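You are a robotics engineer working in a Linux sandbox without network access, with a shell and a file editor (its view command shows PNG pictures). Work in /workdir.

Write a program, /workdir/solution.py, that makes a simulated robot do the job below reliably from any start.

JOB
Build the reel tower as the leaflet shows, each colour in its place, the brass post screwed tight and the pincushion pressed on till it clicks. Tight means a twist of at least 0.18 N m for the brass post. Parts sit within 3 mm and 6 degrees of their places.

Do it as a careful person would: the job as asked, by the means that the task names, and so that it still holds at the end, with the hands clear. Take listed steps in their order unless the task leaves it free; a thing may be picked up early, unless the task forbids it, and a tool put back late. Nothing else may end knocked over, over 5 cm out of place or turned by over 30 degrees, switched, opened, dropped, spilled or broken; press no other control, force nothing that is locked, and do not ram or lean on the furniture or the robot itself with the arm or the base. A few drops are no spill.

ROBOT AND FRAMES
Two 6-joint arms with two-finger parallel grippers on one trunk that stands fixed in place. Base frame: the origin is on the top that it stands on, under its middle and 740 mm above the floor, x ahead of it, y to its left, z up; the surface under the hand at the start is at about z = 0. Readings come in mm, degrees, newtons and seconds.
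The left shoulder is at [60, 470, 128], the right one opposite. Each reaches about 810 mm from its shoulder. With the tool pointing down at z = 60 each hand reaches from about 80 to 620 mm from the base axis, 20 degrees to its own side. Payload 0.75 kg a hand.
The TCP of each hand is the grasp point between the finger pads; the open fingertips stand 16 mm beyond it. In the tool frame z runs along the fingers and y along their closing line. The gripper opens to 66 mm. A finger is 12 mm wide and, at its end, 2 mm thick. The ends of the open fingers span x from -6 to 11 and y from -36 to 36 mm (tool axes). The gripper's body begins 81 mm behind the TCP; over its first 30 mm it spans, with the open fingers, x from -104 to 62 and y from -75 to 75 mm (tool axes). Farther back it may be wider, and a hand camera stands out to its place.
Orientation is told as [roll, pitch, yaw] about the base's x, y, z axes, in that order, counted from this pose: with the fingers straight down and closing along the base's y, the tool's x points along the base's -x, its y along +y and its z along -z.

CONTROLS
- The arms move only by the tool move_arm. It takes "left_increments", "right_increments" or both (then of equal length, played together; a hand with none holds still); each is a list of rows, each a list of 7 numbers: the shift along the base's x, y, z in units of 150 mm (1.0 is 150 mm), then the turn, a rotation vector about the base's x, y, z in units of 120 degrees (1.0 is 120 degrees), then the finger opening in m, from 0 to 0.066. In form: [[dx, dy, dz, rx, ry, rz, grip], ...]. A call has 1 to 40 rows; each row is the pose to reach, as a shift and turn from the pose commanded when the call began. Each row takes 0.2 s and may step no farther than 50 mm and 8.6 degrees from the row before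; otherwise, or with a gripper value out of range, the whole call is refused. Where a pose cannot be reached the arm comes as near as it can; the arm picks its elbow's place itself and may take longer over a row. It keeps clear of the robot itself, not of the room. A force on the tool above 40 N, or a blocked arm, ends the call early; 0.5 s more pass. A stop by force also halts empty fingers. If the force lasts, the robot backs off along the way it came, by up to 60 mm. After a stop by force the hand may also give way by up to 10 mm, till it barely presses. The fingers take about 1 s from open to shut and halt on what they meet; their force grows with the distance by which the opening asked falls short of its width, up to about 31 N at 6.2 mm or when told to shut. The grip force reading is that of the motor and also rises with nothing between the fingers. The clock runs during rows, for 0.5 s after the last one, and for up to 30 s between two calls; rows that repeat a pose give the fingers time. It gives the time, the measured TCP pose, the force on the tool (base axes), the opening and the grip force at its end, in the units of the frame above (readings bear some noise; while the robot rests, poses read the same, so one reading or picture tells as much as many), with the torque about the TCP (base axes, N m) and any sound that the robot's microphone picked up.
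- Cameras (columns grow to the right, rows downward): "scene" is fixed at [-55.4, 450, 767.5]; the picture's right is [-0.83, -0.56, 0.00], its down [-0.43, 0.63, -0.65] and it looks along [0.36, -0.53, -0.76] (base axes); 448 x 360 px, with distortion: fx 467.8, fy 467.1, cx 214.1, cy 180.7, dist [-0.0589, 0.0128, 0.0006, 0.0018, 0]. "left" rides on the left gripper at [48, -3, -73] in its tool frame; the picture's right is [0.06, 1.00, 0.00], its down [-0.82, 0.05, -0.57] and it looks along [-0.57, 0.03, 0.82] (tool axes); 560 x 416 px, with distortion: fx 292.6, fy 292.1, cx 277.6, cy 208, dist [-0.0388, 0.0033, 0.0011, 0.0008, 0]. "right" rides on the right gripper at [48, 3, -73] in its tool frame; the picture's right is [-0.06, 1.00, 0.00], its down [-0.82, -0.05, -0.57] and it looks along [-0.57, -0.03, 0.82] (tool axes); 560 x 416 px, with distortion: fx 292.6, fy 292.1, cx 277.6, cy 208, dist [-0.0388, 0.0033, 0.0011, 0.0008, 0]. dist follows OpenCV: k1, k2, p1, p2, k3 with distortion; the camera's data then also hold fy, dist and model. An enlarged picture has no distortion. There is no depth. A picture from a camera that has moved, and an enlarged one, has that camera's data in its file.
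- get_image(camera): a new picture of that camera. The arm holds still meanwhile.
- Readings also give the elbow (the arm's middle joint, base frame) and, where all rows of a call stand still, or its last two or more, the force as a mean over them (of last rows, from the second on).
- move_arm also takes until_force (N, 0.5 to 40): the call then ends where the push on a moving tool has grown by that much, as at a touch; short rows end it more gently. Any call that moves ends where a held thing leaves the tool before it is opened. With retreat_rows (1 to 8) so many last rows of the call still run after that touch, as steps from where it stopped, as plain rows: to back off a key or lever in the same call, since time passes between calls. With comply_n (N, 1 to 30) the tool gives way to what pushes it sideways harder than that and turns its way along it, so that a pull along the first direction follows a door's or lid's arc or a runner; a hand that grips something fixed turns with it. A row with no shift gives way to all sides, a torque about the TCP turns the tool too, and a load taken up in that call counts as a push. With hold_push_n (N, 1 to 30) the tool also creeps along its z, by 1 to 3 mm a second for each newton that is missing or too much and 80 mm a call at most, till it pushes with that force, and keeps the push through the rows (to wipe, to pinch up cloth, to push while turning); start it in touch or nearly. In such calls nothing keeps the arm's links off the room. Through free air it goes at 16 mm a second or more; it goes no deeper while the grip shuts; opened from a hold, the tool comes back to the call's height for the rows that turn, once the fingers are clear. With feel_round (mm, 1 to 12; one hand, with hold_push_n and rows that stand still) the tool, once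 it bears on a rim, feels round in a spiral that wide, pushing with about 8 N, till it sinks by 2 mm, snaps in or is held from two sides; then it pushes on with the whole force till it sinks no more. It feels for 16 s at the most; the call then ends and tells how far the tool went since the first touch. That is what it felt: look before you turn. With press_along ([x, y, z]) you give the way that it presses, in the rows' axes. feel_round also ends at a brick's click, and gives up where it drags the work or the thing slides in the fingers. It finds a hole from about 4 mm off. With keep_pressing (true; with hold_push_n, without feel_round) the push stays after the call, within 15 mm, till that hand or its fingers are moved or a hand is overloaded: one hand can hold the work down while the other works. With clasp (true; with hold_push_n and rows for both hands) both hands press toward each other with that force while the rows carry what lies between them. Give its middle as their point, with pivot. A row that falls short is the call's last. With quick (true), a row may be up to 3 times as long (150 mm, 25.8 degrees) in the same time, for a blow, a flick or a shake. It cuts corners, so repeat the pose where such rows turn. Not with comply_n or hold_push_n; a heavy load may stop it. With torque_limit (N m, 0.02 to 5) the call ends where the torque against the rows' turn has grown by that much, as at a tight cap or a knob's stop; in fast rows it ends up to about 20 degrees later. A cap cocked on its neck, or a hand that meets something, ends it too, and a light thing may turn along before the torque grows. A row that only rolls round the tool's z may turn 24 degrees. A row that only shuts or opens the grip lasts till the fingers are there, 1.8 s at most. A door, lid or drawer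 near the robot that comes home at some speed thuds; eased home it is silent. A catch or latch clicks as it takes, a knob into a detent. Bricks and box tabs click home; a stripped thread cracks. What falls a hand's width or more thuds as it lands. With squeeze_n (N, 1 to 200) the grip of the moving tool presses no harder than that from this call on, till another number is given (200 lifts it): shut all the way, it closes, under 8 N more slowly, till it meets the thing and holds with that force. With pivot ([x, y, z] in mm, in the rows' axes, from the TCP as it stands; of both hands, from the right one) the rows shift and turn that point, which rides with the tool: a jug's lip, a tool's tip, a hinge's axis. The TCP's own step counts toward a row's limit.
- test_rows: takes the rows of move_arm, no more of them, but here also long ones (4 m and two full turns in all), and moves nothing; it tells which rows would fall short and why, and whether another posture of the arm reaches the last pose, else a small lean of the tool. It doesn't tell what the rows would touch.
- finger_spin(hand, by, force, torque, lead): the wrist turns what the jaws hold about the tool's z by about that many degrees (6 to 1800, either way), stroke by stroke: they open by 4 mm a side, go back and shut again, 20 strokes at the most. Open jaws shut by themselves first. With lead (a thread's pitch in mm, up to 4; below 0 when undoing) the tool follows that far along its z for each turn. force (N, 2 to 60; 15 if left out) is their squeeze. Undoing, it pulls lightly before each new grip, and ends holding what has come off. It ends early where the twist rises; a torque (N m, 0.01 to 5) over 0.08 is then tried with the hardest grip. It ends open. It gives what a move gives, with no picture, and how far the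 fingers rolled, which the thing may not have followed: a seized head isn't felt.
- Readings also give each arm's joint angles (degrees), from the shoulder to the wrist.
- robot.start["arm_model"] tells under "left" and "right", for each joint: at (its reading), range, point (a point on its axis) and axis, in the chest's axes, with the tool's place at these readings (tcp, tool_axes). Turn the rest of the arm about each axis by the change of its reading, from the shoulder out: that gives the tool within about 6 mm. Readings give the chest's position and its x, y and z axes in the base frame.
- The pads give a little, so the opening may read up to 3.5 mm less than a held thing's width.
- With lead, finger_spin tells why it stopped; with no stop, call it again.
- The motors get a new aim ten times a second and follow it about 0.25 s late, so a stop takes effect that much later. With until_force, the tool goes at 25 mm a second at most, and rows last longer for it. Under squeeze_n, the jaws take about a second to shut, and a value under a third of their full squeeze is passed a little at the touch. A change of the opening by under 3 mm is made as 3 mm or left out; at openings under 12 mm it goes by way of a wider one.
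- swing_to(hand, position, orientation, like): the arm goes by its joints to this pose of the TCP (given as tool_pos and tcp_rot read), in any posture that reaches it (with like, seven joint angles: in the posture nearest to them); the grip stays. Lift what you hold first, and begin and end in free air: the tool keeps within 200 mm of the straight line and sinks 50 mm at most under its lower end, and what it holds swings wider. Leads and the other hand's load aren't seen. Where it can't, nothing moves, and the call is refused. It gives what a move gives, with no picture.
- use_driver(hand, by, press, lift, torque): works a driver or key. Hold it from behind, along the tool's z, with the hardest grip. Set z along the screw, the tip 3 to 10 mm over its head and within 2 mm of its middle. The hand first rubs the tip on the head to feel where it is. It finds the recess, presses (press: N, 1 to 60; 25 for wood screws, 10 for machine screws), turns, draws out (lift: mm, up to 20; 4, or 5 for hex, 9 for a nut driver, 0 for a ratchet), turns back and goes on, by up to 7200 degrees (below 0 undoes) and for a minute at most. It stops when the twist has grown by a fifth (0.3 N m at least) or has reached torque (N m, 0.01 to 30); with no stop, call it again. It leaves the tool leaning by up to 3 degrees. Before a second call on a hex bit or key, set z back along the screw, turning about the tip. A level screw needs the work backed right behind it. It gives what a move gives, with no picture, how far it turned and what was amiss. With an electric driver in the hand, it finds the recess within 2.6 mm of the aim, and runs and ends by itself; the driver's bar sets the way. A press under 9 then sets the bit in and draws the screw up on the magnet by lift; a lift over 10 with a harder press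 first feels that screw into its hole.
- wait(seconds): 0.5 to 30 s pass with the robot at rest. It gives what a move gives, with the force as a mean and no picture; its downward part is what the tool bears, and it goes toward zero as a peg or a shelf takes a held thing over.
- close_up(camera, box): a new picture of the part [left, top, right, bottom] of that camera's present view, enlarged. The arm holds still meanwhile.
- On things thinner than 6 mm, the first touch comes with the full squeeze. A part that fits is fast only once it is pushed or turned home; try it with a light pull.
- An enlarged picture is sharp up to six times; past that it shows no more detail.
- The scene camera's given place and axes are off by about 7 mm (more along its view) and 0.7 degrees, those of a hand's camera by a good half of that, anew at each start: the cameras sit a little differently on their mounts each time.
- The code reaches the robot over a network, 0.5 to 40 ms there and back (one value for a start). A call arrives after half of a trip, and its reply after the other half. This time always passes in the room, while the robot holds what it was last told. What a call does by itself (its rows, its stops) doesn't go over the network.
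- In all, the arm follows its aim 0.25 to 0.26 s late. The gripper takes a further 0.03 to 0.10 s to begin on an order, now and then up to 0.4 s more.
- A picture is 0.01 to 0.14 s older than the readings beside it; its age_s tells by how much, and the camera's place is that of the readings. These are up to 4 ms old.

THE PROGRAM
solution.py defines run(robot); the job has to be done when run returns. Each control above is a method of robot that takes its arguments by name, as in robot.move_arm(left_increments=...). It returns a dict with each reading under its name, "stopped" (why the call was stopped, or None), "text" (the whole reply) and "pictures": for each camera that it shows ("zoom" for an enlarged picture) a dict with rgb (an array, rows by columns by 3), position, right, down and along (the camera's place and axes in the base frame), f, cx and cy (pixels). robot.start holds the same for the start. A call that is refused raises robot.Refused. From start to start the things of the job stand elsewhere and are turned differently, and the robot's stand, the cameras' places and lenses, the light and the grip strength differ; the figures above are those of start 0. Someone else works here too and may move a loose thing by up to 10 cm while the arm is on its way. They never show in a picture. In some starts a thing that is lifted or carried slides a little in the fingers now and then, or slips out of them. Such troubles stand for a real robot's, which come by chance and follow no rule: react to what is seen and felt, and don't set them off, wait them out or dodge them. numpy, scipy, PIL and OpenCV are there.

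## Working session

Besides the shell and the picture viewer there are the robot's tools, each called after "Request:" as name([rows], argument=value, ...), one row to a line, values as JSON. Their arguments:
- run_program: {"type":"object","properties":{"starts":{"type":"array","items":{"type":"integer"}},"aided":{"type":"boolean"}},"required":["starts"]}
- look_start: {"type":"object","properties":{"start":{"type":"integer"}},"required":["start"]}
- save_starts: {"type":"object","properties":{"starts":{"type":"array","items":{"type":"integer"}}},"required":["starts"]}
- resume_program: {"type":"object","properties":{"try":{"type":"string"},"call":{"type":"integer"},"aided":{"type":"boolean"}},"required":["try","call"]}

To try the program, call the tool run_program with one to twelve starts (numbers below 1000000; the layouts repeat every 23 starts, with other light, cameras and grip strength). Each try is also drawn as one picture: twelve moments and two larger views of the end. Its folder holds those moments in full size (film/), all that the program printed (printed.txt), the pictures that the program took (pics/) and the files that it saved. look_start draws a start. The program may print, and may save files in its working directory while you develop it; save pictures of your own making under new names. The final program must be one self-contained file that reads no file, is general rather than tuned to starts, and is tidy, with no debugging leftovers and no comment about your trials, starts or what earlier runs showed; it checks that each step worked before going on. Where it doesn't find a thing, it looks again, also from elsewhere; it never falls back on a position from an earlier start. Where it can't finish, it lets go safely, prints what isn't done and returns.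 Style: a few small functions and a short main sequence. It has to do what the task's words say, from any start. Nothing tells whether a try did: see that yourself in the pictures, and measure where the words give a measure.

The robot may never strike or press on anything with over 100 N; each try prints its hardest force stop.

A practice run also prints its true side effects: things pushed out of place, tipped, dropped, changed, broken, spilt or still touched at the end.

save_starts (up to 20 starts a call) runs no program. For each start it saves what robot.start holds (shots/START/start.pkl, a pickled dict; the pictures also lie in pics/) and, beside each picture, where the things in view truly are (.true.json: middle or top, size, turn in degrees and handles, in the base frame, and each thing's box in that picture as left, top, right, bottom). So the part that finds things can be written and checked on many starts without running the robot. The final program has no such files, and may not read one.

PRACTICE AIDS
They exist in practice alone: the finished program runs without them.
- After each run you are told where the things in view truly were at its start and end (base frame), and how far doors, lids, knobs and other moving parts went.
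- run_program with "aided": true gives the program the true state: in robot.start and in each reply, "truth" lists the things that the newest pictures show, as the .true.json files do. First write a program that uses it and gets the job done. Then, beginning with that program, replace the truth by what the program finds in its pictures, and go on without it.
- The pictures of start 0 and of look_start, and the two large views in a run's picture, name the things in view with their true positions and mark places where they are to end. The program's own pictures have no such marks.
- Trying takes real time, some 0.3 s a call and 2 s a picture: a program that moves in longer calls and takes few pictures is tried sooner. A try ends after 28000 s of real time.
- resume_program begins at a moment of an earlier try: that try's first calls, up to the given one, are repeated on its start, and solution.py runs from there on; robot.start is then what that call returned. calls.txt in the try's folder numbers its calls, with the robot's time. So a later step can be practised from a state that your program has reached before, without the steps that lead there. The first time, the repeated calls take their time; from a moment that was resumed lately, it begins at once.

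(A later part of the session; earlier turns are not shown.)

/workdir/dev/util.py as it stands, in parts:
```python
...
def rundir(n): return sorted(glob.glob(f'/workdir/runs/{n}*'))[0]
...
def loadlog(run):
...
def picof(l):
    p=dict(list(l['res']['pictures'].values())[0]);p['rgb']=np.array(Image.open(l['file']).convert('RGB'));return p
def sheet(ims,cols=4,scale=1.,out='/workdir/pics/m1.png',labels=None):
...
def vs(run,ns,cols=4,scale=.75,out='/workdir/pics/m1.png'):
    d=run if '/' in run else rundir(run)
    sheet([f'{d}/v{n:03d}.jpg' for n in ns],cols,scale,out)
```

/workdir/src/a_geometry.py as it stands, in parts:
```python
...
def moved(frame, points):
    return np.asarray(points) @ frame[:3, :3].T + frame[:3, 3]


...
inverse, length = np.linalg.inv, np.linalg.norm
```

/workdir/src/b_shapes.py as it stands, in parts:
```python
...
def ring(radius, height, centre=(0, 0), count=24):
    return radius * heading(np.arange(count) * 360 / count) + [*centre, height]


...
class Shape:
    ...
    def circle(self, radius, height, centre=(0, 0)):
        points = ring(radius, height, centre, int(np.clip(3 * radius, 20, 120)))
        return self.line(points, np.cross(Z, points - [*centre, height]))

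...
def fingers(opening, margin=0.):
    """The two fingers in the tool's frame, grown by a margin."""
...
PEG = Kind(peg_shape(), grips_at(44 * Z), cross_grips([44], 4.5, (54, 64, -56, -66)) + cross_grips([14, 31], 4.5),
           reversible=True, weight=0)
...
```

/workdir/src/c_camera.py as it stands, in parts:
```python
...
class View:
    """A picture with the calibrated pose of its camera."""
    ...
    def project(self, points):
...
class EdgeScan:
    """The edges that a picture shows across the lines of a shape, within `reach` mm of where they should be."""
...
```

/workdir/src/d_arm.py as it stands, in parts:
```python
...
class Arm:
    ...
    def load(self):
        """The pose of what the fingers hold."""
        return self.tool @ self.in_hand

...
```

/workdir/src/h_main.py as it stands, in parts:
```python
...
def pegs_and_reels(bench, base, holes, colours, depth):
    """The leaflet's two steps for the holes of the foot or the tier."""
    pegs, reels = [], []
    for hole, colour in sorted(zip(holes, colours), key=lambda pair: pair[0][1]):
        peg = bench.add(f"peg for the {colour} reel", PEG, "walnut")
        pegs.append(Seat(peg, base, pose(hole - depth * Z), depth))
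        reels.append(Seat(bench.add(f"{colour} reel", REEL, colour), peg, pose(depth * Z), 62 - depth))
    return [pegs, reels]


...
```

```bash
cd /workdir
for s in 1 3 4 5 8 10 11 12 13 14 15 20; do echo -n "$s: "; tail -1 runs/022_start$s/dev.txt; done; grep -v '^    line' runs/022_start4/dev.txt | awk '/== peg for the white/{f=1} f' | head -120 | sed -E 's/ +/ /g; s/\[ /[/g; s/peg for the/peg/' | cut -c1-150
```

```text
1: END cpu 250
3: END cpu 468
4: END cpu 126
5: END cpu 90
8: END cpu 492
10: END cpu 106
11: END cpu 140
12: END cpu 345
13: END cpu 106
14: END cpu 88
15: END cpu 115
20: END cpu 166
== peg white reel try 0 # 483 t 693.4 cpu 86
 v131,v132 inspect peg white reel 0.55 [0.3 3.5 -2.9 -0.1 -0. 0. ]
 plan peg white reel 3.2 right 24 [73. 52. 43. -0. 59. -4.] [55. -9. 115. 2. 47. -8.] at [251. 156. 37.] [-0. 0. 1.]
 v133 peg white reel 0.96 [0.1 1.1 1.7 0.8 -0.2 0. ]
 gripped # 490 t 700.6 F [-2.0, -8.2, 1.7] w 6.7 33.0 
 v134 foot 1.00 [-0.1 -0.9 -2. -0.1 0. -0. ]
 v135 peg white reel 0.96 [-1.7 -3.1 1. -0.9 1.7 0.3]
 v136 tier 0.90 [0.9 1.5 -0.3 -0.2 0. -3.3]
 push 0 sunk 5.1 off [0.3 0.4 -5.1] # 500 t 711.2 F [-0.4, -2.0, 0.5] w 6.7 33.2 
 home 0 left 0.8 # 501 t 712.2 F [1.9, 4.0, 3.1] w 6.7 33.3 
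 v137 peg white reel 0.97 [0.3 -0.1 1.1 0.3 -0. -0. ]
== peg pink reel try 0 # 506 t 716.0 cpu 87
 v138,v139 inspect peg pink reel 0.73 [0.2 3.1 -1.3 0.5 -0.1 0. ]
 plan peg pink reel 9.8 right 44 [69. 54. 47. 7. 33. -12.] [35. 26. 77. 39. 93. -116.] at [306. 203. 39.] [-0. -0.01 1. ]
 v140 peg pink reel 0.99 [-0.2 0.8 1.4 0. 0.1 0. ]
 gripped # 513 t 724.6 F [-0.9, -3.0, 1.4] w 6.7 33.6 
 v141 foot 0.87 [-0.6 -2.2 -0.2 -0.1 0. 0. ]
 v142 peg pink reel 0.95 [1.8 0.3 -0.6 -0.1 -0.5 0.2]
 v143 tier 0.59 [-1.4 0.5 -0.2 -0.1 -0.4 0.1]
 push 0 sunk 0.4 off [1.2 1. -0.4] # 520 t 733.2 F [-3.2, -4.2, 6.9] w 6.7 32.8 
 push 7 sunk 1.3 off [2.5 0.9 -1.3] # 521 t 734.4 F [-0.1, -0.9, 5.2] w 6.7 33.7 
 v 144
 v145 foot 0.00 [0. 0. 0. 0. 0. 0.]
 v146 peg pink reel 1.00 [3.2 -1.9 0.4 -2.5 -4.1 -0. ]
 v147 tier 0.87 [-0.5 2.2 -0.2 0.3 0.5 1.9]
 push 0 sunk -0.1 off [2.2 1.2 0.1] # 530 t 739.9 F [0.1, -0.9, 6.5] w 6.7 33.2 
 push 7 sunk 4.9 off [3.3 -0.8 -4.9] # 531 t 741.0 F [-1.2, -2.1, 0.9] w 6.7 32.6 
 home 0 left 3.4 # 532 t 742.0 F [7.3, 4.2, 2.9] w 6.7 33.0 
 home 5 left 2.1 # 533 t 742.7 F [-3.5, -2.8, 6.0] w 6.7 33.3 
 v148 peg pink reel 1.00 [-0.6 -0.9 2. 0.3 0. -0. ]
== peg purple reel try 0 # 538 t 746.8 cpu 89
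 v149,v150 inspect peg purple reel 0.69 [0. 2.1 -2.8 0.4 -0.1 0. ]
 plan peg purple reel 4.3 left 24 [56. -8. 138. -8. 27. 24.] [68. 32. 59. -0. 65. 12.] at [251. 203. 37.] [-0. -0.01 1. ]
 v151 peg purple reel 0.58 [0.5 -1.8 -1.3 -0.3 0.2 0. ]
 gripped # 549 t 765.0 F [0.9, -1.3, -0.6] w 6.5 33.2 
 v152 foot 0.97 [0.4 -1.5 -0.2 -0.1 -0. -0. ]
 v153 peg purple reel 0.62 [2.4 -2.6 0.3 -2.3 -1.5 -0.3]
 v154 peg purple reel 0.52 [2.5 -3. -1.3 -2.7 -1.5 -0.5]
 v155 peg purple reel 0.92 [1.6 -1.3 -3.6 -0.9 -0.5 -0.4]
 v156 tier 0.21 [-0.3 -0.2 -0. 0.1 -0.3 -0.7]
 push 0 sunk -0.4 off [0.4 -1.6 0.4] # 557 t 773.5 F [-4.4, 8.9, 4.5] w 6.5 33.7 
 push 7 sunk -0.1 off [0.2 -1.1 0.1] # 558 t 774.6 F [-1.7, 4.1, 3.8] w 6.5 32.9 
 v 157
 v158 foot 0.94 [0.1 0.3 -0.9 0. 0. 0. ]
 v159 peg purple reel 0.85 [-0.4 0.9 -0.2 2.3 1.2 -0. ]
 v160 peg purple reel 0.56 [-1.7 0.4 -0.1 -1.2 1.7 -0.4]
 v161 peg purple reel 0.49 [0.2 -0.2 -2.8 0.7 0.5 -0. ]
 v162 peg purple reel 0.62 [-1.6 2.9 0.9 4.1 2.3 -0. ]
 v163 peg purple reel 0.71 [-1.5 2.4 -1.3 1.8 1.5 -0.1]
 v164 peg purple reel 0.48 [-1. 1.5 -2.3 1.2 1.7 -0.3]
 v165 peg purple reel 0.52 [-0.1 -0.7 -0.6 -3.1 -1.2 0.1]
 v166 peg purple reel 0.59 [4.1 -7.1 -0.9 -4.6 -2.8 0. ]
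 v167 peg purple reel 0.50 [-0.2 0.5 -2.2 0.9 -0.5 0.1]
 v168 peg purple reel 0.60 [-3.6 6.6 -0.4 5.8 3.3 0. ]
 v169 peg purple reel 0.66 [-4.4 7.3 -2.8 6.1 4.2 -0.1]
 v170 peg purple reel 0.71 [-2.2 3.8 -2.2 2.1 1.5 -0.1]
 v171 peg purple reel 0.56 [2.3 -6. -2.4 -7.5 -2.2 -0.1]
 v172 peg purple reel 0.38 [0.8 0.9 5.4 3.1 0.7 -0.1]
 v173 peg purple reel 0.50 [2.5 -3.3 -2.7 -4.1 -2.4 -0.3]
 v174 peg purple reel 0.31 [-0.8 0.8 0.7 3. 1.8 -0.1]
 v175 peg purple reel 0.31 [-4.8 7.4 -5.4 8.4 4.9 -0.2]
 v176 peg purple reel 0.41 [-0. -0.9 1. 2.2 2. -0.4]
 v177 peg purple reel 0.37 [2.9 -2.3 -4. -2. -2.6 -0.7]
 v178 peg purple reel 0.30 [0.7 -2.9 0.6 -1.8 -0.4 0.3]
 v179 peg purple reel 0.45 [0.6 -2.5 -1.8 -3.1 -0.6 0.4]
 v180 peg purple reel 0.45 [-0.2 0. -0.9 -1.2 -0.4 -0.3]
 v181 peg purple reel 0.23 [-0.2 0.7 -0.1 -1.5 -1. 0.2]
 v182 peg purple reel 0.33 [-1.9 0.6 -0. 0.9 2.8 -1.6]
 v183 peg purple reel 0.44 [1.8 0.8 -1.8 -0.2 -1.5 -1.4]
 v184 peg purple reel 0.26 [2.5 0.3 1.1 0.4 -1.4 -1.6]
 v185 peg purple reel 0.37 [-0.1 -2.1 0.3 -2.3 0.6 1.3]
 v186 tier 0.23 [-0.1 -0.3 -0. 0.4 -0.1 -0.9]
 push 0 sunk -1.1 off [-0.3 -0.4 1.1] # 568 t 782.1 F [-3.2, 8.5, 3.2] w 6.5 33.3 
 push 7 sunk -0.7 off [-0.4 0.3 0.7] # 569 t 783.2 F [-2.8, 6.0, 3.4] w 6.5 33.7 
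 v 187
 v188 foot 1.00 [-0.1 -0.1 0.8 -0. 0. -0. ]
 v189 peg purple reel 0.92 [-0. 0. -0.1 0.2 0.1 -0. ]
 v190 tier 0.25 [-0. 0.3 -0. -0.5 -0.2 0.4]
 push 0 sunk -0.6 off [-0.1 -1.1 0.6] # 578 t 788.6 F [-2.5, 8.8, 4.3] w 6.5 33.2 
 push 7 sunk -0.3 off [-0.3 -0.4 0.3] # 579 t 789.7 F [-1.3, 1.9, 5.6] w 6.5 33.1 
 v 191
 v192 foot 1.00 [-0.3 0.2 -1.6 0. 0. -0. ]
 v193 peg purple reel 0.85 [-0. 0. -0. 0.2 0.1 -0. ]
 v194 peg purple reel 0.59 [0.5 -1.7 -0.5 -1.1 0.5 -0.2]
 v195 peg purple reel 0.53 [-1.8 2.6 -0.2 2.7 2.3 -0. ]
 v196 peg purple reel 0.76 [-2.1 3.6 -0.7 7.2 4. -0. ]
 v197 peg purple reel 0.70 [-1.5 2.5 -0.8 1.9 1.1 -0. ]
 v198 peg purple reel 0.56 [-1.5 2.7 -0.2 4.9 2.7 0. ]
 v199 peg purple reel 0.54 [0.6 -1.9 -1.3 -3.3 -1.5 0.1]
 v200 peg purple reel 0.36 [-0.3 2.7 0.1 2.2 0. 0. ]
 v201 peg purple reel 0.52 [-1.2 1.4 -0.6 1.7 1.1 0. ]
 v202 peg purple reel 0.56 [-3.7 6.4 -1.4 7.3 4.3 -0.1]
 v203 peg purple reel 0.63 [-4.6 7.9 -3. 6.5 4.3 -0.1]
 v204 peg purple reel 0.64 [-2.3 3.9 -3.5 2.1 1.5 -0.1]
 v205 peg purple reel 0.37 [-0.1 3.5 0.2 3.9 -0.2 -0.3]
 v206 peg purple reel 0.31 [-0.2 2.6 -1.1 2.2 0.3 -0.1]
 v207 peg purple reel 0.49 [2.2 -3.8 -2.5 -3.2 -2.1 -0. ]
 v208 peg purple reel 0.24 [-1.7 3.3 -3.5 3.5 1.7 0.2]
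 v209 peg purple reel 0.44 [-2.8 1.5 -1.2 2.4 3.6 -1.1]
 v210 peg purple reel 0.60 [-0.9 1.1 1. 1.4 1.1 -0.2]
 v211 peg purple reel 0.36 [2.9 -2.6 -3.2 -2.2 -2.7 -0.6]
 v212 peg purple reel 0.34 [2.8 -1.5 -0.3 -0.9 -2.4 -0.7]
 v213 peg purple reel 0.47 [1.2 -3.5 -2.1 -2.4 -0.6 0.3]
 v214 peg purple reel 0.36 [-1. 0.3 -0.8 2.5 1.8 -0.4]
 v215 peg purple reel 0.30 [0.1 0.1 -0.2 -0.2 -0.4 0.3]
 v216 peg purple reel 0.45 [0.4 -0.8 1.6 -0.6 0.1 -0.5]
 v217 peg purple reel 0.45 [1.2 2.3 0. -0. -1.9 -1.7]
 v218 peg purple reel 0.36 [1.9 0.4 -1.4 -0.4 -1.2 -1. ]
 v219 peg purple reel 0.34 [1.9 -0.3 1.4 0. -1.5 -1.4]
 v220 tier 0.24 [-0.2 -0.5 0. 0.4 0.1 -0.5]
 push 0 sunk -1.9 off [0.2 -1.1 1.9] # 588 t 796.4 F [-3.9, 9.2, 4.3] w 6.5 32.7 
 push 7 sunk -1.7 off [0.2 -1. 1.7] # 589 t 797.5 F [-0.2, 0.1, 6.5] w 6.5 32.7 
 v 221
 v222 foot 0.94 [0.4 0. 1.7 -0. -0. 0. ]
 v223 peg purple reel 0.98 [-0.4 0.8 0.1 1.1 0.6 0. ]
 v224 tier 0.21 [0. 0.1 -0.1 -0.8 -0.3 -0.1]
 push 0 sunk -1.1 off [1. -1.3 1.1] # 599 t 803.6 F [-1.4, 3.5, 6.4] w 6.5 32.9 
 push 7 sunk -0.8 off [0.8 -0.7 0.8] # 600 t 804.7 F [-0.8, 3.8, 4.4] w 6.5 33.2 
 v 225
 v226 foot 0.97 [-0.5 -0.2 0.1 -0. 0. -0. ]
```

```bash
cd /workdir && python3 -c "
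import sys; sys.path.insert(0,'dev')
from util import *
vs('022_start4',[135,136,143,144,147,148,151,152,155,156,157,186])"
```

```text
(no output)
```

View /workdir/pics/m1.png

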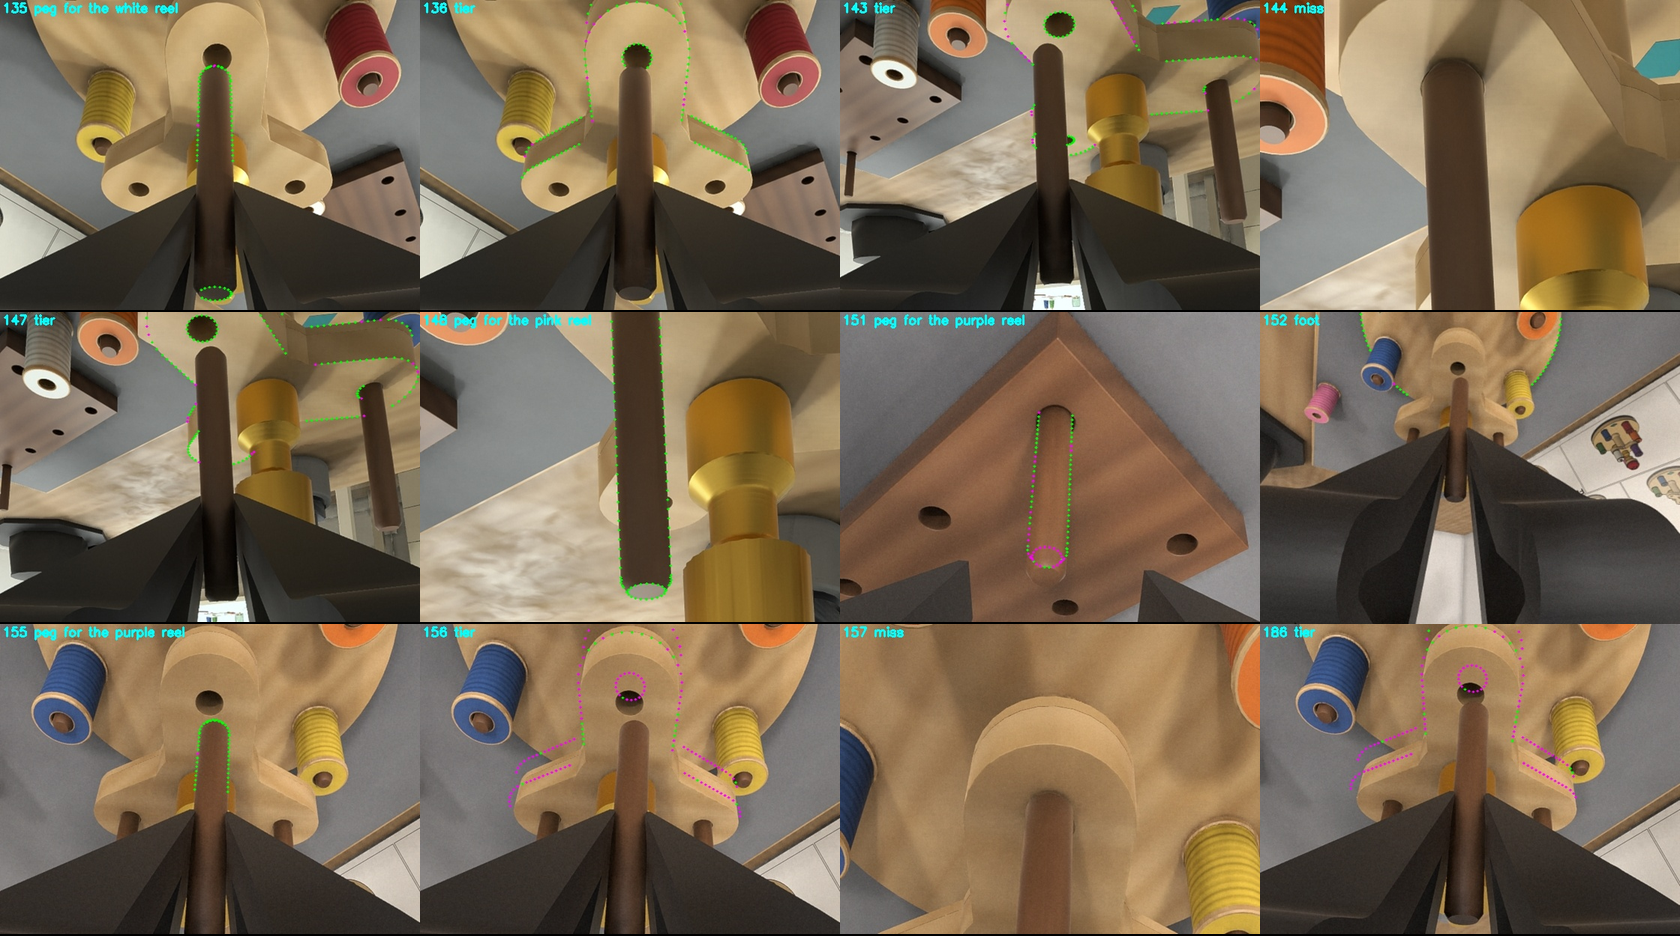

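```bash
cd /workdir && cat > dev/sec.sh <<'E'
#!/bin/bash
# usage: sec.sh rundir 'start pattern' nlines width ; runs of fits of one part are folded to first and last
grep -v '^    line\|twist\|tenon' runs/$1/dev.txt | awk -v p="$2" '$0~p{f=1} f' | awk '{k=($1~/^v[0-9]+$/)? $2 $3 $4 $5 $6 : ""; sub(/[0-9]\.[0-9].*/,"",k); if(k!=""&&k==l){n++;h=$0}else{if(n>1)print "  ..."n-1" more"; if(n)print h; n=0; print}; l=k}' | head -${3:-40} | sed -E 's/ +/ /g; s/\[ /[/g; s/peg for the/peg/; s/-0\. /0 /g; s/-0\.\]/0]/; s/ t [0-9.]+ F/ F/; s/, / /g; s/ reel//' | cut -c1-${4:-150}
E
dev/sec.sh 022_start3 '== peg for the white' 24; echo; dev/sec.sh 022_start8 '== peg for the purple' 24;echo;  dev/sec.sh 022_start12 '== peg for the white' 24; echo;  dev/sec.sh 022_start11 '== peg for the white' 70
```

```text
== peg white try 0 # 601 t 832.1 cpu 115
 v169,v170 inspect peg white 0.41 [-1.9 4. -4.1 -2.1 1.1 0. ]
 plan peg white 3.9 right 24 [73. 56. 35. -1. 67. -3.] [56. -7. 115. -1. 48. -3.] at [260. 152. 35.] [0.02 0.04 1. ]
 v171 peg white 0.98 [1.1 1.3 1.8 1.5 -0.8 0. ]
 gripped # 611 F [1.2 4.3 4.3] w 6.7 27.7 
 v172 foot 1.00 [0. 0.3 -0.7 0. 0. 0. ]
 v173 peg white 0.75 [1. 1.9 1.7 2.8 -1.2 0.2]
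 ...25 more
 v199 peg white 0.35 [-0.1 -1.1 -4.3 -0.7 0.5 0.1]
 v200 tier 0.91 [0.1 2.1 0.1 -0.3 -0.1 -0.3]
 push 0 sunk 5.0 off [-0.1 0.1 -5. ] # 618 F [-2.0 -2.5 2.5] w 6.7 28.3 
 home 0 left 5.5 # 619 F [1.1 3.4 6.7] w 6.8 27.6 
 home 5 left 1.8 # 620 F [-1.0 -0.3 6.1] w 6.8 27.9 
 v201 peg white 0.47 [0.9 0.9 0.9 -1.8 0.1 0 ]
TROUBLE the peg white is not seen where it was put
== peg pink try 0 # 625 t 857.2 cpu 117
 v202,v203 inspect peg pink 0.39 [-1.3 5. -3.4 0.6 -0.1 0 ]
 plan peg pink 8.9 right 44 [69. 55. 46. 6. 35. -12.] [36. 27. 75. 37. 96. -114.] at [316. 199. 35.] [0 -0.01 1. ]
 v204 peg pink 0.99 [0.7 1.5 4.6 0 0.2 0. ]
 gripped # 632 F [-2.0 -6.0 2.0] w 6.7 27.8 
 v205 foot 0.94 [-0.8 0.5 0.4 0. 0. 0 ]
 v206 peg pink 0.99 [1.2 -0.4 0.1 -1.8 -2.5 0 ]
 v207 tier 0.84 [-1.6 -0.2 0.5 -0.1 -0.1 1.4]
 push 0 sunk 5.5 off [0 0.3 -5.5] # 641 F [-1.3 -0.9 1.5] w 6.7 28.6 

== peg purple try 0 # 592 t 863.1 cpu 145
 v185,v186 inspect peg purple 0.01 [0.4 -0.8 -2.6 0.4 -1.9 0 ]
 found peg purple 0.26 [287. 120. 26.] [0.08 1. -0.01]
 v187,v188 inspect peg purple 0.02 [0.5 -0.1 -0.1 0.2 0 0.2]
 found peg purple 0.24 [288. 139. 28.] [0.08 1. -0.05]
 v189,v190 inspect peg purple 0.04 [-0.5 -0.2 -0.2 0.7 -0.1 -0.5]
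 found peg purple 0.24 [260. 158. 35.] [0 0.96 0.3 ]
 v191,v192 inspect peg purple 0.03 [1.1 -1.9 0.9 -0.7 -0.5 1.8]
 found peg purple 0.32 [324. 132. 20.] [-0.68 0.66 0.33]
 v193,v194 inspect peg purple 0.17 [-3. -3.4 0.9 -0.5 1.4 -4.2]
 found peg purple 0.32 [324. 132. 21.] [-0.68 0.65 0.33]
 v195,v196 inspect peg purple 0.20 [-2.3 -4.2 0.4 -1.2 0.9 -4.4]
 found peg purple 0.29 [318. 138. 35.] [-0.68 0.66 0.32]
 v197,v198 inspect peg purple 0.21 [-2.7 -3.9 0.1 -0.4 2.1 -5.2]
 found peg purple 0.4 [308. 149. 52.] [0 0.04 1. ]
 v199,v200 inspect peg purple 0.18 [1.6 -1.5 -2.6 1. -1. 0.1]
 found peg purple 0.33 [308. 146. 40.] [-0.01 0.1 1. ]
 v201,v202 inspect peg purple 0.51 [3.5 0.7 -1. 2.8 -1.7 0.3]
 v203,v204 inspect peg purple 0.48 [-0.3 0. -1.5 0.8 0.7 0 ]
 plan peg purple 4.5 left 24 [51. 5. 123. 5. 26. -18.] [68. 36. 54. 1. 68. -14.] at [311. 144. 38.] [-0.03 0.04 1. ]
 v205 peg purple 0.92 [0.4 0.8 1.9 0.8 0.7 0 ]
 gripped # 677 F [-1.9 3.2 -0.7] w 6.6 32.7 
 v206 foot 1.00 [-0.3 -0.5 -0.4 0 0. 0 ]
 v207 peg purple 0.67 [-0.1 4.8 -0.1 2.7 0.2 0.1]

== peg white try 0 # 502 t 710.3 cpu 90
 v136,v137 inspect peg white 0.57 [0.9 3.5 -3.7 0.3 -0.2 0 ]
 plan peg white 3.5 right 24 [73. 51. 44. -2. 60. 16.] [57. -9. 115. -3. 49. 20.] at [262. 150. 38.] [0 0 1.]
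 v138 peg white 0.96 [1.3 1.2 1.4 0.4 -0.3 0. ]
 gripped # 509 F [0.8 5.9 3.5] w 6.3 32.8 
 v139 foot 0.96 [-0.2 0.2 -2.4 0 0. 0. ]
 v140 peg white 0.85 [-2.6 -2.7 1.5 -3.5 2.2 -0.1]
 ...5 more
 v146 peg white 0.88 [2.3 1.9 1.5 1.2 -2.6 -0.3]
 v147 tier 0.69 [1.4 1.1 -0.1 -0.4 0.1 -0.5]
 push 0 sunk 3.2 off [0.5 0.1 -3.2] # 517 F [-2.3 -3.0 3.5] w 6.6 33.4 
 push 7 sunk 4.5 off [0.5 -0.2 -4.5] # 518 F [0.2 -0.1 6.7] w 6.6 33.0 
 home 0 left 5.2 # 519 F [2.2 2.0 5.7] w 6.6 32.6 
 home 5 left 4.9 # 520 F [-0.5 -0.2 13.6] w 6.6 32.9 
 home 10 left 4.0 # 521 F [0.6 -2.5 14.2] w 6.6 33.3 
 v 148
 v149 foot 0.91 [0.9 0.8 1.5 0.1 0 0 ]
 v150 peg white 0.83 [-6.9 -4. -0.1 -3.4 7. 0.3]
 ...5 more
 v156 peg white 0.86 [-3.7 -1. 2.3 -0.2 3.4 -0.1]
 v157 tier 0.93 [0. 0.3 0.2 0.3 0 0.9]
 push 0 sunk 4.9 off [-0.6 0.2 -4.9] # 530 F [-1.3 -4.3 1.8] w 6.6 32.3 
 home 0 left 3.6 # 531 F [2.6 3.3 4.2] w 6.6 32.7 
 home 5 left 2.9 # 532 F [0.1 0.8 10.9] w 6.6 33.2 

== peg white try 0 # 556 t 742.6 cpu 77
 v153,v154 inspect peg white 0.69 [-0.5 3.5 -2.2 0. 0.1 0. ]
 plan peg white 15.0 right 54 [74. 60. 41. 1. 26. 4.] [47. 2. 117. 69. 36. -87.] at [253. 257. 38.] [0. 0 1.]
 v155 peg white 0.99 [1.3 0.9 2.3 0.2 -0.1 0 ]
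 gripped # 564 F [-4.7 -11.8 0.7] w 6.6 27.8 
 v156 foot 0.00 [0. 0. 0. 0. 0. 0.]
 v157 peg white 1.00 [-0.5 -1.7 1.1 -1.5 -0.4 -0.1]
 v158 tier 0.14 [0.4 0.1 0.1 0.1 0. -0.1]
 push 0 sunk -0.6 off [0.7 0.9 0.6] # 572 F [-2.7 -2.6 7.3] w 6.6 28.1 
 push 7 sunk -0.3 off [0.5 1. 0.3] # 573 F [-2.1 -1.2 6.3] w 6.6 27.9 
 v 159
 v160 foot 0.00 [0. 0. 0. 0. 0. 0.]
 v161 peg white 1.00 [-0.7 -3.3 0.1 -3.1 0.9 0.2]
 v162 tier 0.14 [-0.1 -0.3 -0.2 0. 0.3 -0.3]
 push 0 sunk 2.7 off [-0.2 1.2 -2.7] # 582 F [-2.7 -2.0 3.2] w 6.8 28.2 
 push 7 sunk 3.3 off [0.1 1.2 -3.3] # 583 F [1.1 0.2 4.9] w 6.6 27.7 
 v 163
 v164 foot 0.00 [0. 0. 0. 0. 0. 0.]
 v165 peg white 0.97 [0.5 -7. -0.4 -7.8 -0.9 0 ]
 v166 tier 0.45 [1.2 -0.4 0.2 1. 0.2 -0.5]
 push 0 sunk 1.5 off [0.7 1. -1.5] # 592 F [-1.8 -2.0 6.2] w 6.8 27.8 
 push 7 sunk 2.0 off [0.6 1.6 -2. ] # 593 F [-2.1 -2.3 6.5] w 6.8 28.2 
 v 167
 v168 foot 0.00 [0. 0. 0. 0. 0. 0.]
 v169 peg white 0.99 [-0.1 -2.8 1. -6.4 0.2 0.1]
 v170 tier 0.41 [0.1 0.5 0.2 0.6 0.3 -1.6]
TROUBLE the peg white sits badly in the fingers
== peg pink try 0 # 605 t 790.4 cpu 81
 v171,v172 inspect peg pink 0.55 [-0.5 -0.6 -1.5 0.3 0.7 0 ]
 plan peg pink 17.9 left 54 [8. 20. 115. 41. 85. -144.] [44. 46. 47. 54. 92. -92.] at [308. 301. 40.] [0.01 -0.01 1. ]
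 v173 peg pink 0.98 [-1.9 -4.1 1.6 -0.9 -0.5 0.1]
 gripped # 618 F [1.5 -0.1 -0.6] w 6.3 27.5 
 v174 foot 0.00 [0. 0. 0. 0. 0. 0.]
 v175 peg pink 0.97 [1.6 1.7 -1.1 1.1 -1.1 -0.1]
 v176 tier 0.14 [0.5 0. -0.4 0.7 -0.1 -0.8]
 push 0 sunk -0.4 off [2.4 -0.1 0.4] # 624 F [2.4 -0.6 6.1] w 6.6 28.2 
 push 7 sunk 5.9 off [-0.9 -1.6 -5.9] # 625 F [5.5 -5.1 6.1] w 6.8 28.1 
 home 0 left 2.9 # 626 F [7.1 -7.7 11.2] w 6.8 27.7 
 home 5 left 1.1 # 627 F [-6.5 4.9 5.0] w 6.6 27.9 
 v177 peg pink 0.24 [0.2 -0.2 3.5 0.3 0.1 0 ]
TROUBLE the peg pink is not seen where it was put
== peg purple try 0 # 632 t 824.3 cpu 83
 v178,v179 inspect peg purple 0.73 [-0.6 0 -0.6 0.5 0.6 0 ]
 plan peg purple 5.7 left 24 [33. -22. 149. 20. 32. -41.] [64. 16. 83. 0 59. 2.] at [253. 301. 40.] [0.01 -0.01 1. ]
 v180 peg purple 0.70 [0.7 -1. 0.6 -0.4 -0.3 0. ]
 gripped # 639 F [1.6 1.4 1.9] w 6.8 28.6 
 v181 foot 0.98 [-0.4 0.3 -0.7 0. 0. 0. ]
 v182 peg purple 0.85 [0.6 -2.2 -0.3 -0.7 -1.2 0.4]
 ...25 more
 v208 peg purple 0.37 [-1. -0.5 -1.2 0.6 0. 0.3]
 v209 tier 0.86 [-1.2 0.2 -0.1 -2.3 -0.7 2.3]
 push 0 sunk 7.7 off [0.1 0.8 -7.7] # 648 F [-2.6 5.9 -0.4] w 6.6 28.0 
 home 0 left 0.8 # 649 F [3.3 -7.6 0.2] w 6.6 28.0 
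 v210 peg purple 0.96 [-0.8 -0.1 -0.2 -0.1 0.1 0. ]
== peg white try 1 # 654 t 849.0 cpu 86
 v211,v212 inspect peg white 0.01 [-2.2 0.9 -0.6 1.3 -0.2 0 ]
 found peg white 0.41 [248. -339. 11.] [0.09 1. -0.03]
 v213,v214 inspect peg white 0.59 [1.6 0.9 -2.5 3.7 -0.2 2.3]
 v215,v216 inspect peg white 0.63 [1. 0.2 -1.3 1.3 -0.1 0.4]
 plan peg white 18.9 right 64 [49. 6. 130. -14. 64. -25.] [79. 5. 121. -86. 45. 119.] at [249. -338. 10.] [0.04 1. 0.06]
 v217 peg white 0.96 [-1.9 -1.8 3.8 -0.6 0. -0.8]
 gripped # 675 F [0.1 1.4 15.0] w 6.8 28.0 
 v218 foot 0.00 [0. 0. 0. 0. 0. 0.]
 v219 peg white 1.00 [0.5 0.3 -0.1 -0.5 0.4 0.1]
 v220 tier 0.55 [0.2 0.9 1. 0.2 0.5 -0.4]
 push 0 sunk 3.4 off [0.9 -0.9 -3.4] # 682 F [-0.3 -4.3 4.9] w 6.8 27.9 
 push 7 sunk 4.4 off [1. -0.7 -4.4] # 683 F [0.0 -1.7 5.0] w 6.6 28.2 
 home 0 left 2.7 # 684 F [-0.2 1.8 6.1] w 6.6 28.1 
 home 5 left 1.4 # 685 F [1.4 1.5 7.9] w 6.6 27.9 
 v221 peg white 0.66 [0.1 1. 4.8 -3.6 0 0.1]
```

```bash
cd /workdir && dev/sec.sh 022_start8 'v206 foot' 14; dev/sec.sh 022_start12 'v157 tier' 14; python3 -c "
import sys; sys.path.insert(0,'dev')
from util import *
sheet([f'runs/022_start{s}/v{n:03d}.jpg' for s,n in [(3,173),(3,200),(3,201),(8,186),(8,207),(12,140),(12,147),(12,148),(12,156),(12,158),(11,158),(11,176)]],4,.75)"
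```

```text
 v206 foot 1.00 [-0.3 -0.5 -0.4 0 0. 0 ]
 v207 peg purple 0.67 [-0.1 4.8 -0.1 2.7 0.2 0.1]
 ...25 more
 v233 peg purple 0.47 [2. -1.3 2.3 0.3 -1.4 -1.5]
 v234 tier 0.80 [1.9 -1.5 0.1 0.4 0.3 -0.1]
 push 0 sunk 5.1 off [0.3 -0.1 -5.1] # 683 F [-0.1 -0.8 1.5] w 6.6 33.2 
 home 0 left 1.8 # 684 F [5.0 -11.5 2.6] w 6.6 33.2 
 home 5 left 1.2 # 685 F [-3.1 8.4 5.1] w 6.6 33.1 
 v235 peg purple 0.37 [-0.1 0.5 -3. -1.1 -1.5 -0.1]
TROUBLE the peg purple is not seen where it was put
== peg purple try 1 # 690 t 997.4 cpu 164
 v236,v237 inspect peg purple 0.04 [-3.2 -0.4 -0.5 -1. 1.1 0. ]
 found peg purple 0.23 [262. 71. 34.] [-0.15 0.95 -0.27]
 v238,v239 inspect peg purple 0.01 [1.8 0.9 1.1 -1.3 -0.1 0.4]
 v157 tier 0.93 [0. 0.3 0.2 0.3 0 0.9]
 push 0 sunk 4.9 off [-0.6 0.2 -4.9] # 530 F [-1.3 -4.3 1.8] w 6.6 32.3 
 home 0 left 3.6 # 531 F [2.6 3.3 4.2] w 6.6 32.7 
 home 5 left 2.9 # 532 F [0.1 0.8 10.9] w 6.6 33.2 
 home 10 left 2.4 # 533 F [-1.1 -2.2 7.2] w 6.6 33.3 
 v158 peg white 0.39 [0.7 -0.5 0.2 2. 2. 0. ]
TROUBLE the peg white is not seen where it was put
== peg pink try 0 # 538 t 743.1 cpu 92
 v159,v160 inspect peg pink 0.66 [0.4 2.3 -2.1 0.4 -0.2 0. ]
 plan peg pink 10.3 right 44 [67. 53. 48. 14. 34. -12.] [33. 27. 75. 45. 97. -115.] at [317. 196. 40.] [0 -0.01 1. ]
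 v161 peg pink 0.98 [-0.9 2. 2.6 0. 0.3 0. ]
 gripped # 548 F [-0.9 0.1 -0.4] w 6.6 33.7 
 v162 foot 0.88 [1. 0 -1.1 0 -0.1 -0.1]
 v163 peg pink 0.96 [-0.2 -0.8 -1.5 -0.3 -1.1 -0.3]
```

View /workdir/pics/m1.png

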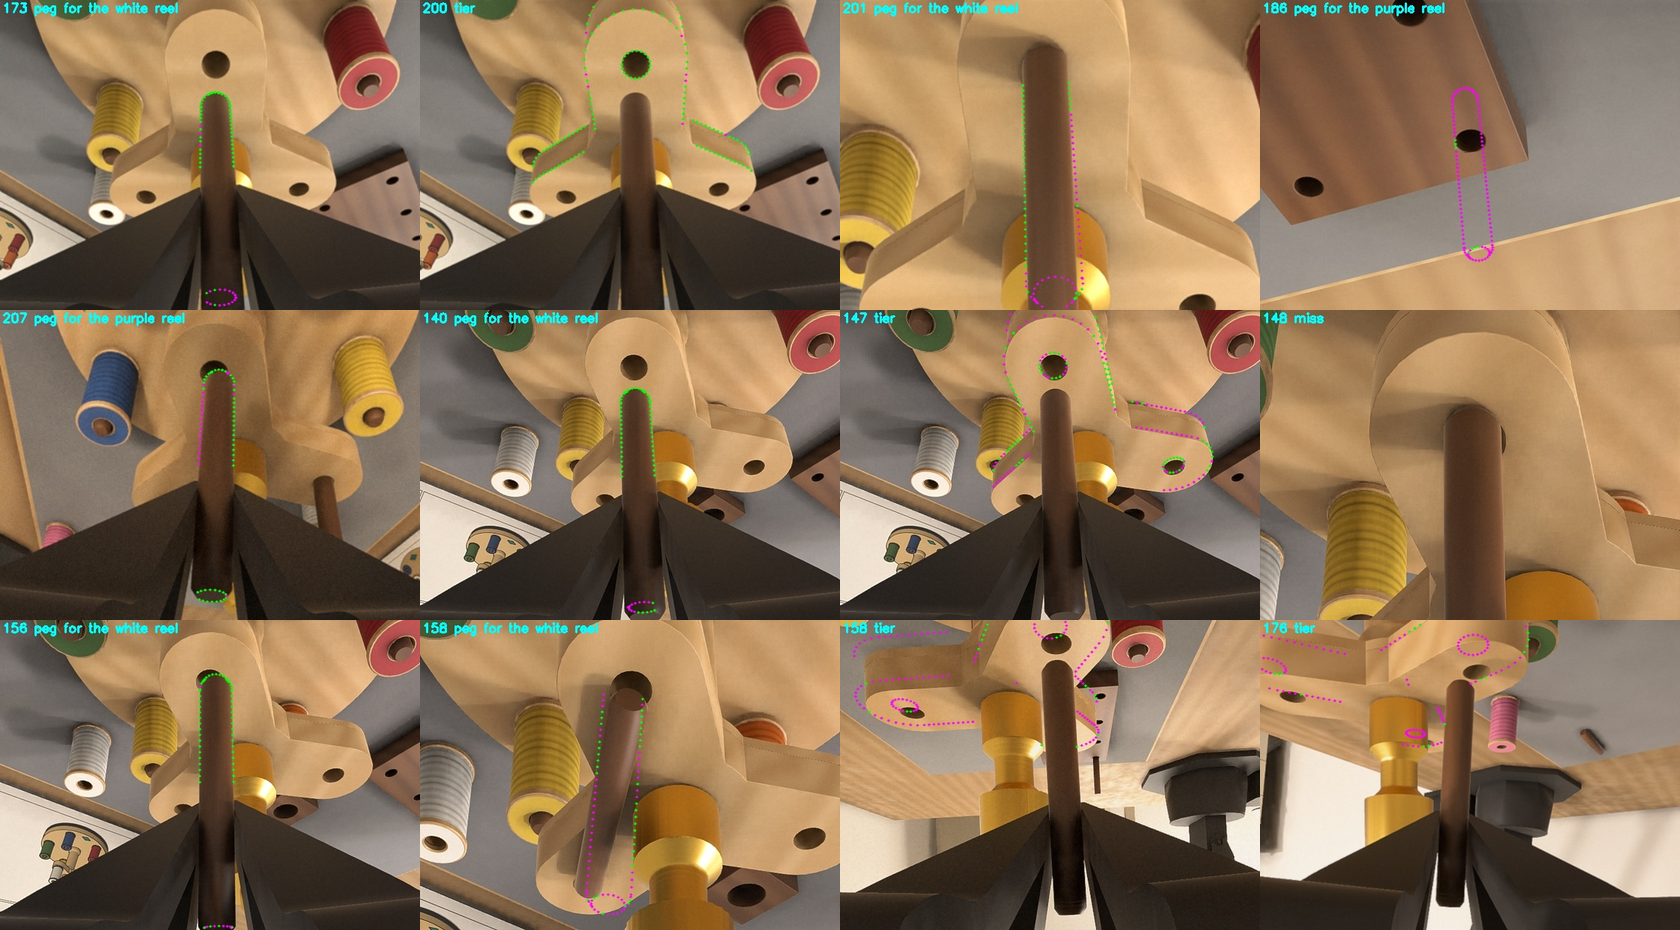

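```bash
cd /workdir && cat >> dev/off.py <<'E'
def fits(run): return {f[0]:f for f in pickle.load(open(rundir(run)+'/fits.pkl','rb'))}
_LOGS={}
def fviews(run,f):
    if run not in _LOGS: _LOGS[run]={l['n']:l for l in loadlog(run)}
    return [View(picof(_LOGS[run][n]),fr,[(fingers(w,1.5),t)]) for n,fr,t,w in f[2]]
def crop(view,pts,items,size=(420,560),gain=1.):
    px=view.project(pts);c=(px.min(0)+px.max(0))/2;s=min(np.array(size)/(np.ptp(px,axis=0)+1e-3));
    M=np.array([[s,0,size[0]/2-s*c[0]],[0,s,size[1]/2-s*c[1]]])
    im=cv2.warpAffine((255*(view.rgb/255).clip(0,1)**gain).astype('u1'),M,size,flags=cv2.INTER_CUBIC)
    for shape,frame in items:
        sc=EdgeScan(view,shape,frame,1)
        ok=(sc.strength*(abs(sc.place)*sc.step<max(.25*sc.scale,.8))).max(1)>.25 if len(sc.pixels) else []
        for p,k in zip(sc.pixels,ok): cv2.circle(im,tuple(((M@[*p,1])*16).round().astype(int).tolist()),18,(0,255,0) if k else (255,0,255),-1,cv2.LINE_AA,4)
    return im
E
cat > /tmp/a.py <<'E'
import sys; sys.path.insert(0,'dev')
from off import *
ims=[]
for run,k in ('022_start3',173),('022_start8',207),('022_start12',140),('022_start12',150),('022_start11',182):
    F=fits(run);f=F[k];vs_=fviews(run,F[k+1]);tool=f[2][0][2]
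    for j in range(k,k+27):
        if F[j][1]==f[1] and F[j][5]>.65: print(run,j,round(F[j][5],2),(inverse(tool)@F[j][4])[:3,3].round(1),(inverse(tool)@F[j][4])[:3,2],'prior',(inverse(tool)@f[3])[:3,3].round(1),(inverse(tool)@f[3])[:3,2])
    pts=moved(f[4],np.r_[ring(9,-4),ring(9,72)])
    ims+=[crop(v,pts,[(PEG.shape,f[4])],(300,620),.6) for v in vs_]
sheet(ims,5,1)
E
OMP_NUM_THREADS=1 python3 /tmp/a.py
```

```text
022_start3 173 0.75 [19.4  0.3 48.9] [-0.36 -0.01 -0.93] prior [22.   0.1 49.5] [-0.41  0.   -0.91]
022_start3 175 0.79 [20.3  0.3 44.3] [-0.4  -0.   -0.91] prior [22.   0.1 49.5] [-0.41  0.   -0.91]
022_start3 181 0.77 [20.2  0.2 44.7] [-0.41 -0.   -0.91] prior [22.   0.1 49.5] [-0.41  0.   -0.91]
022_start8 207 0.67 [24.  -0.  47.3] [-0.45 -0.   -0.89] prior [19.7 -0.9 49.2] [-0.41  0.   -0.91]
022_start8 208 0.82 [22.3  0.3 56.8] [-0.4  -0.01 -0.92] prior [19.7 -0.9 49.2] [-0.41  0.   -0.91]
022_start8 210 0.77 [16.6  0.4 49.4] [-0.3  -0.01 -0.95] prior [19.7 -0.9 49.2] [-0.41  0.   -0.91]
022_start8 211 0.78 [18.9  0.5 57.8] [-0.29 -0.01 -0.96] prior [19.7 -0.9 49.2] [-0.41  0.   -0.91]
022_start8 213 0.67 [23.8  0.1 49.9] [-0.5  -0.   -0.87] prior [19.7 -0.9 49.2] [-0.41  0.   -0.91]
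022_start8 214 0.8 [23.2  0.2 53.5] [-0.49 -0.   -0.87] prior [19.7 -0.9 49.2] [-0.41  0.   -0.91]
022_start8 216 0.65 [14.   0.2 49.4] [-0.24 -0.01 -0.97] prior [19.7 -0.9 49.2] [-0.41  0.   -0.91]
022_start8 217 0.71 [16.8  0.5 58.9] [-0.23 -0.01 -0.97] prior [19.7 -0.9 49.2] [-0.41  0.   -0.91]
022_start8 218 0.66 [11.3  0.3 46. ] [-0.12 -0.01 -0.99] prior [19.7 -0.9 49.2] [-0.41  0.   -0.91]
022_start12 140 0.85 [23.4 -0.3 45.4] [-0.46  0.01 -0.89] prior [20.6 -0.1 48.2] [-0.4  -0.01 -0.92]
022_start12 141 0.7 [21.4 -0.8 54.3] [-0.37  0.02 -0.93] prior [20.6 -0.1 48.2] [-0.4  -0.01 -0.92]
022_start12 142 0.73 [22.  -0.4 43.1] [-0.44  0.02 -0.9 ] prior [20.6 -0.1 48.2] [-0.4  -0.01 -0.92]
022_start12 146 0.88 [23.8 -0.3 43.9] [-0.51  0.01 -0.86] prior [20.6 -0.1 48.2] [-0.4  -0.01 -0.92]Traceback (most recent call last):
  File "/tmp/a.py", line 7, in <module>
    if F[j][1]==f[1] and F[j][5]>.65: print(run,j,round(F[j][5],2),(inverse(tool)@F[j][4])[:3,3].round(1),(inverse(tool)@F[j][4])[:3,2],'prior',(inverse(tool)@f[3])[:3,3].round(1),(inverse(tool)@f[3])[:3,2])
       ~^^^
KeyError: 148
```

View /workdir/pics/m1.png

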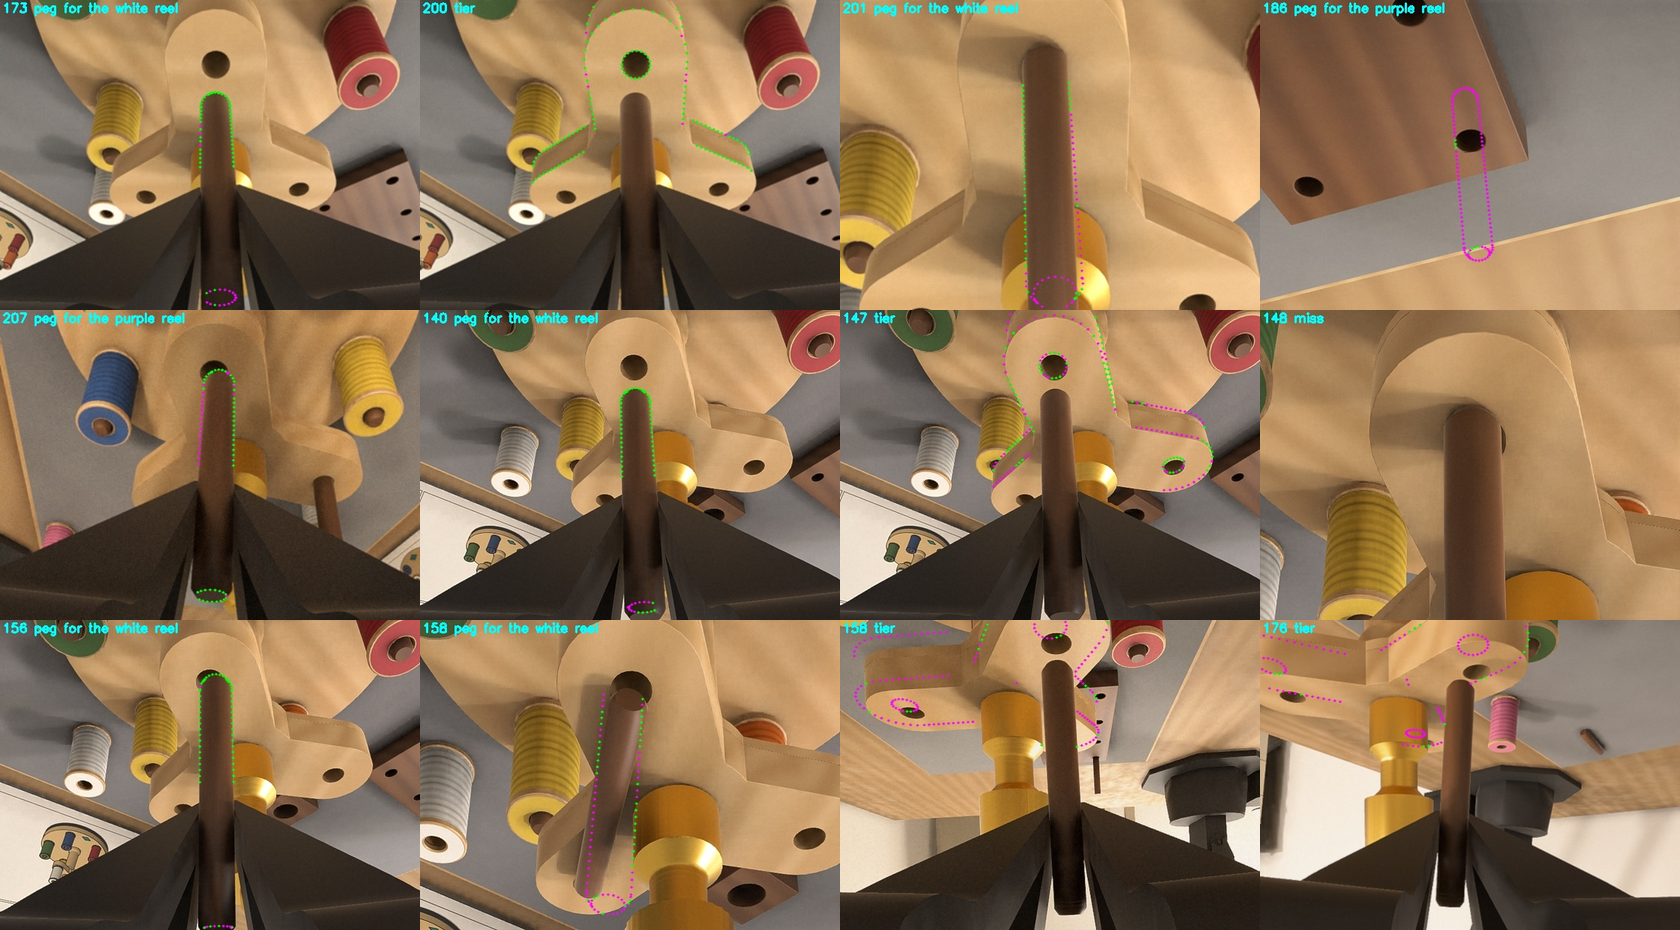

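```bash
cd /workdir && sed -i 's/        if F\[j\]\[1\]==f\[1\] and F\[j\]\[5\]>.65: print.*/        pass/' /tmp/a.py && OMP_NUM_THREADS=1 python3 /tmp/a.py && echo ok
```

```text
ok
```

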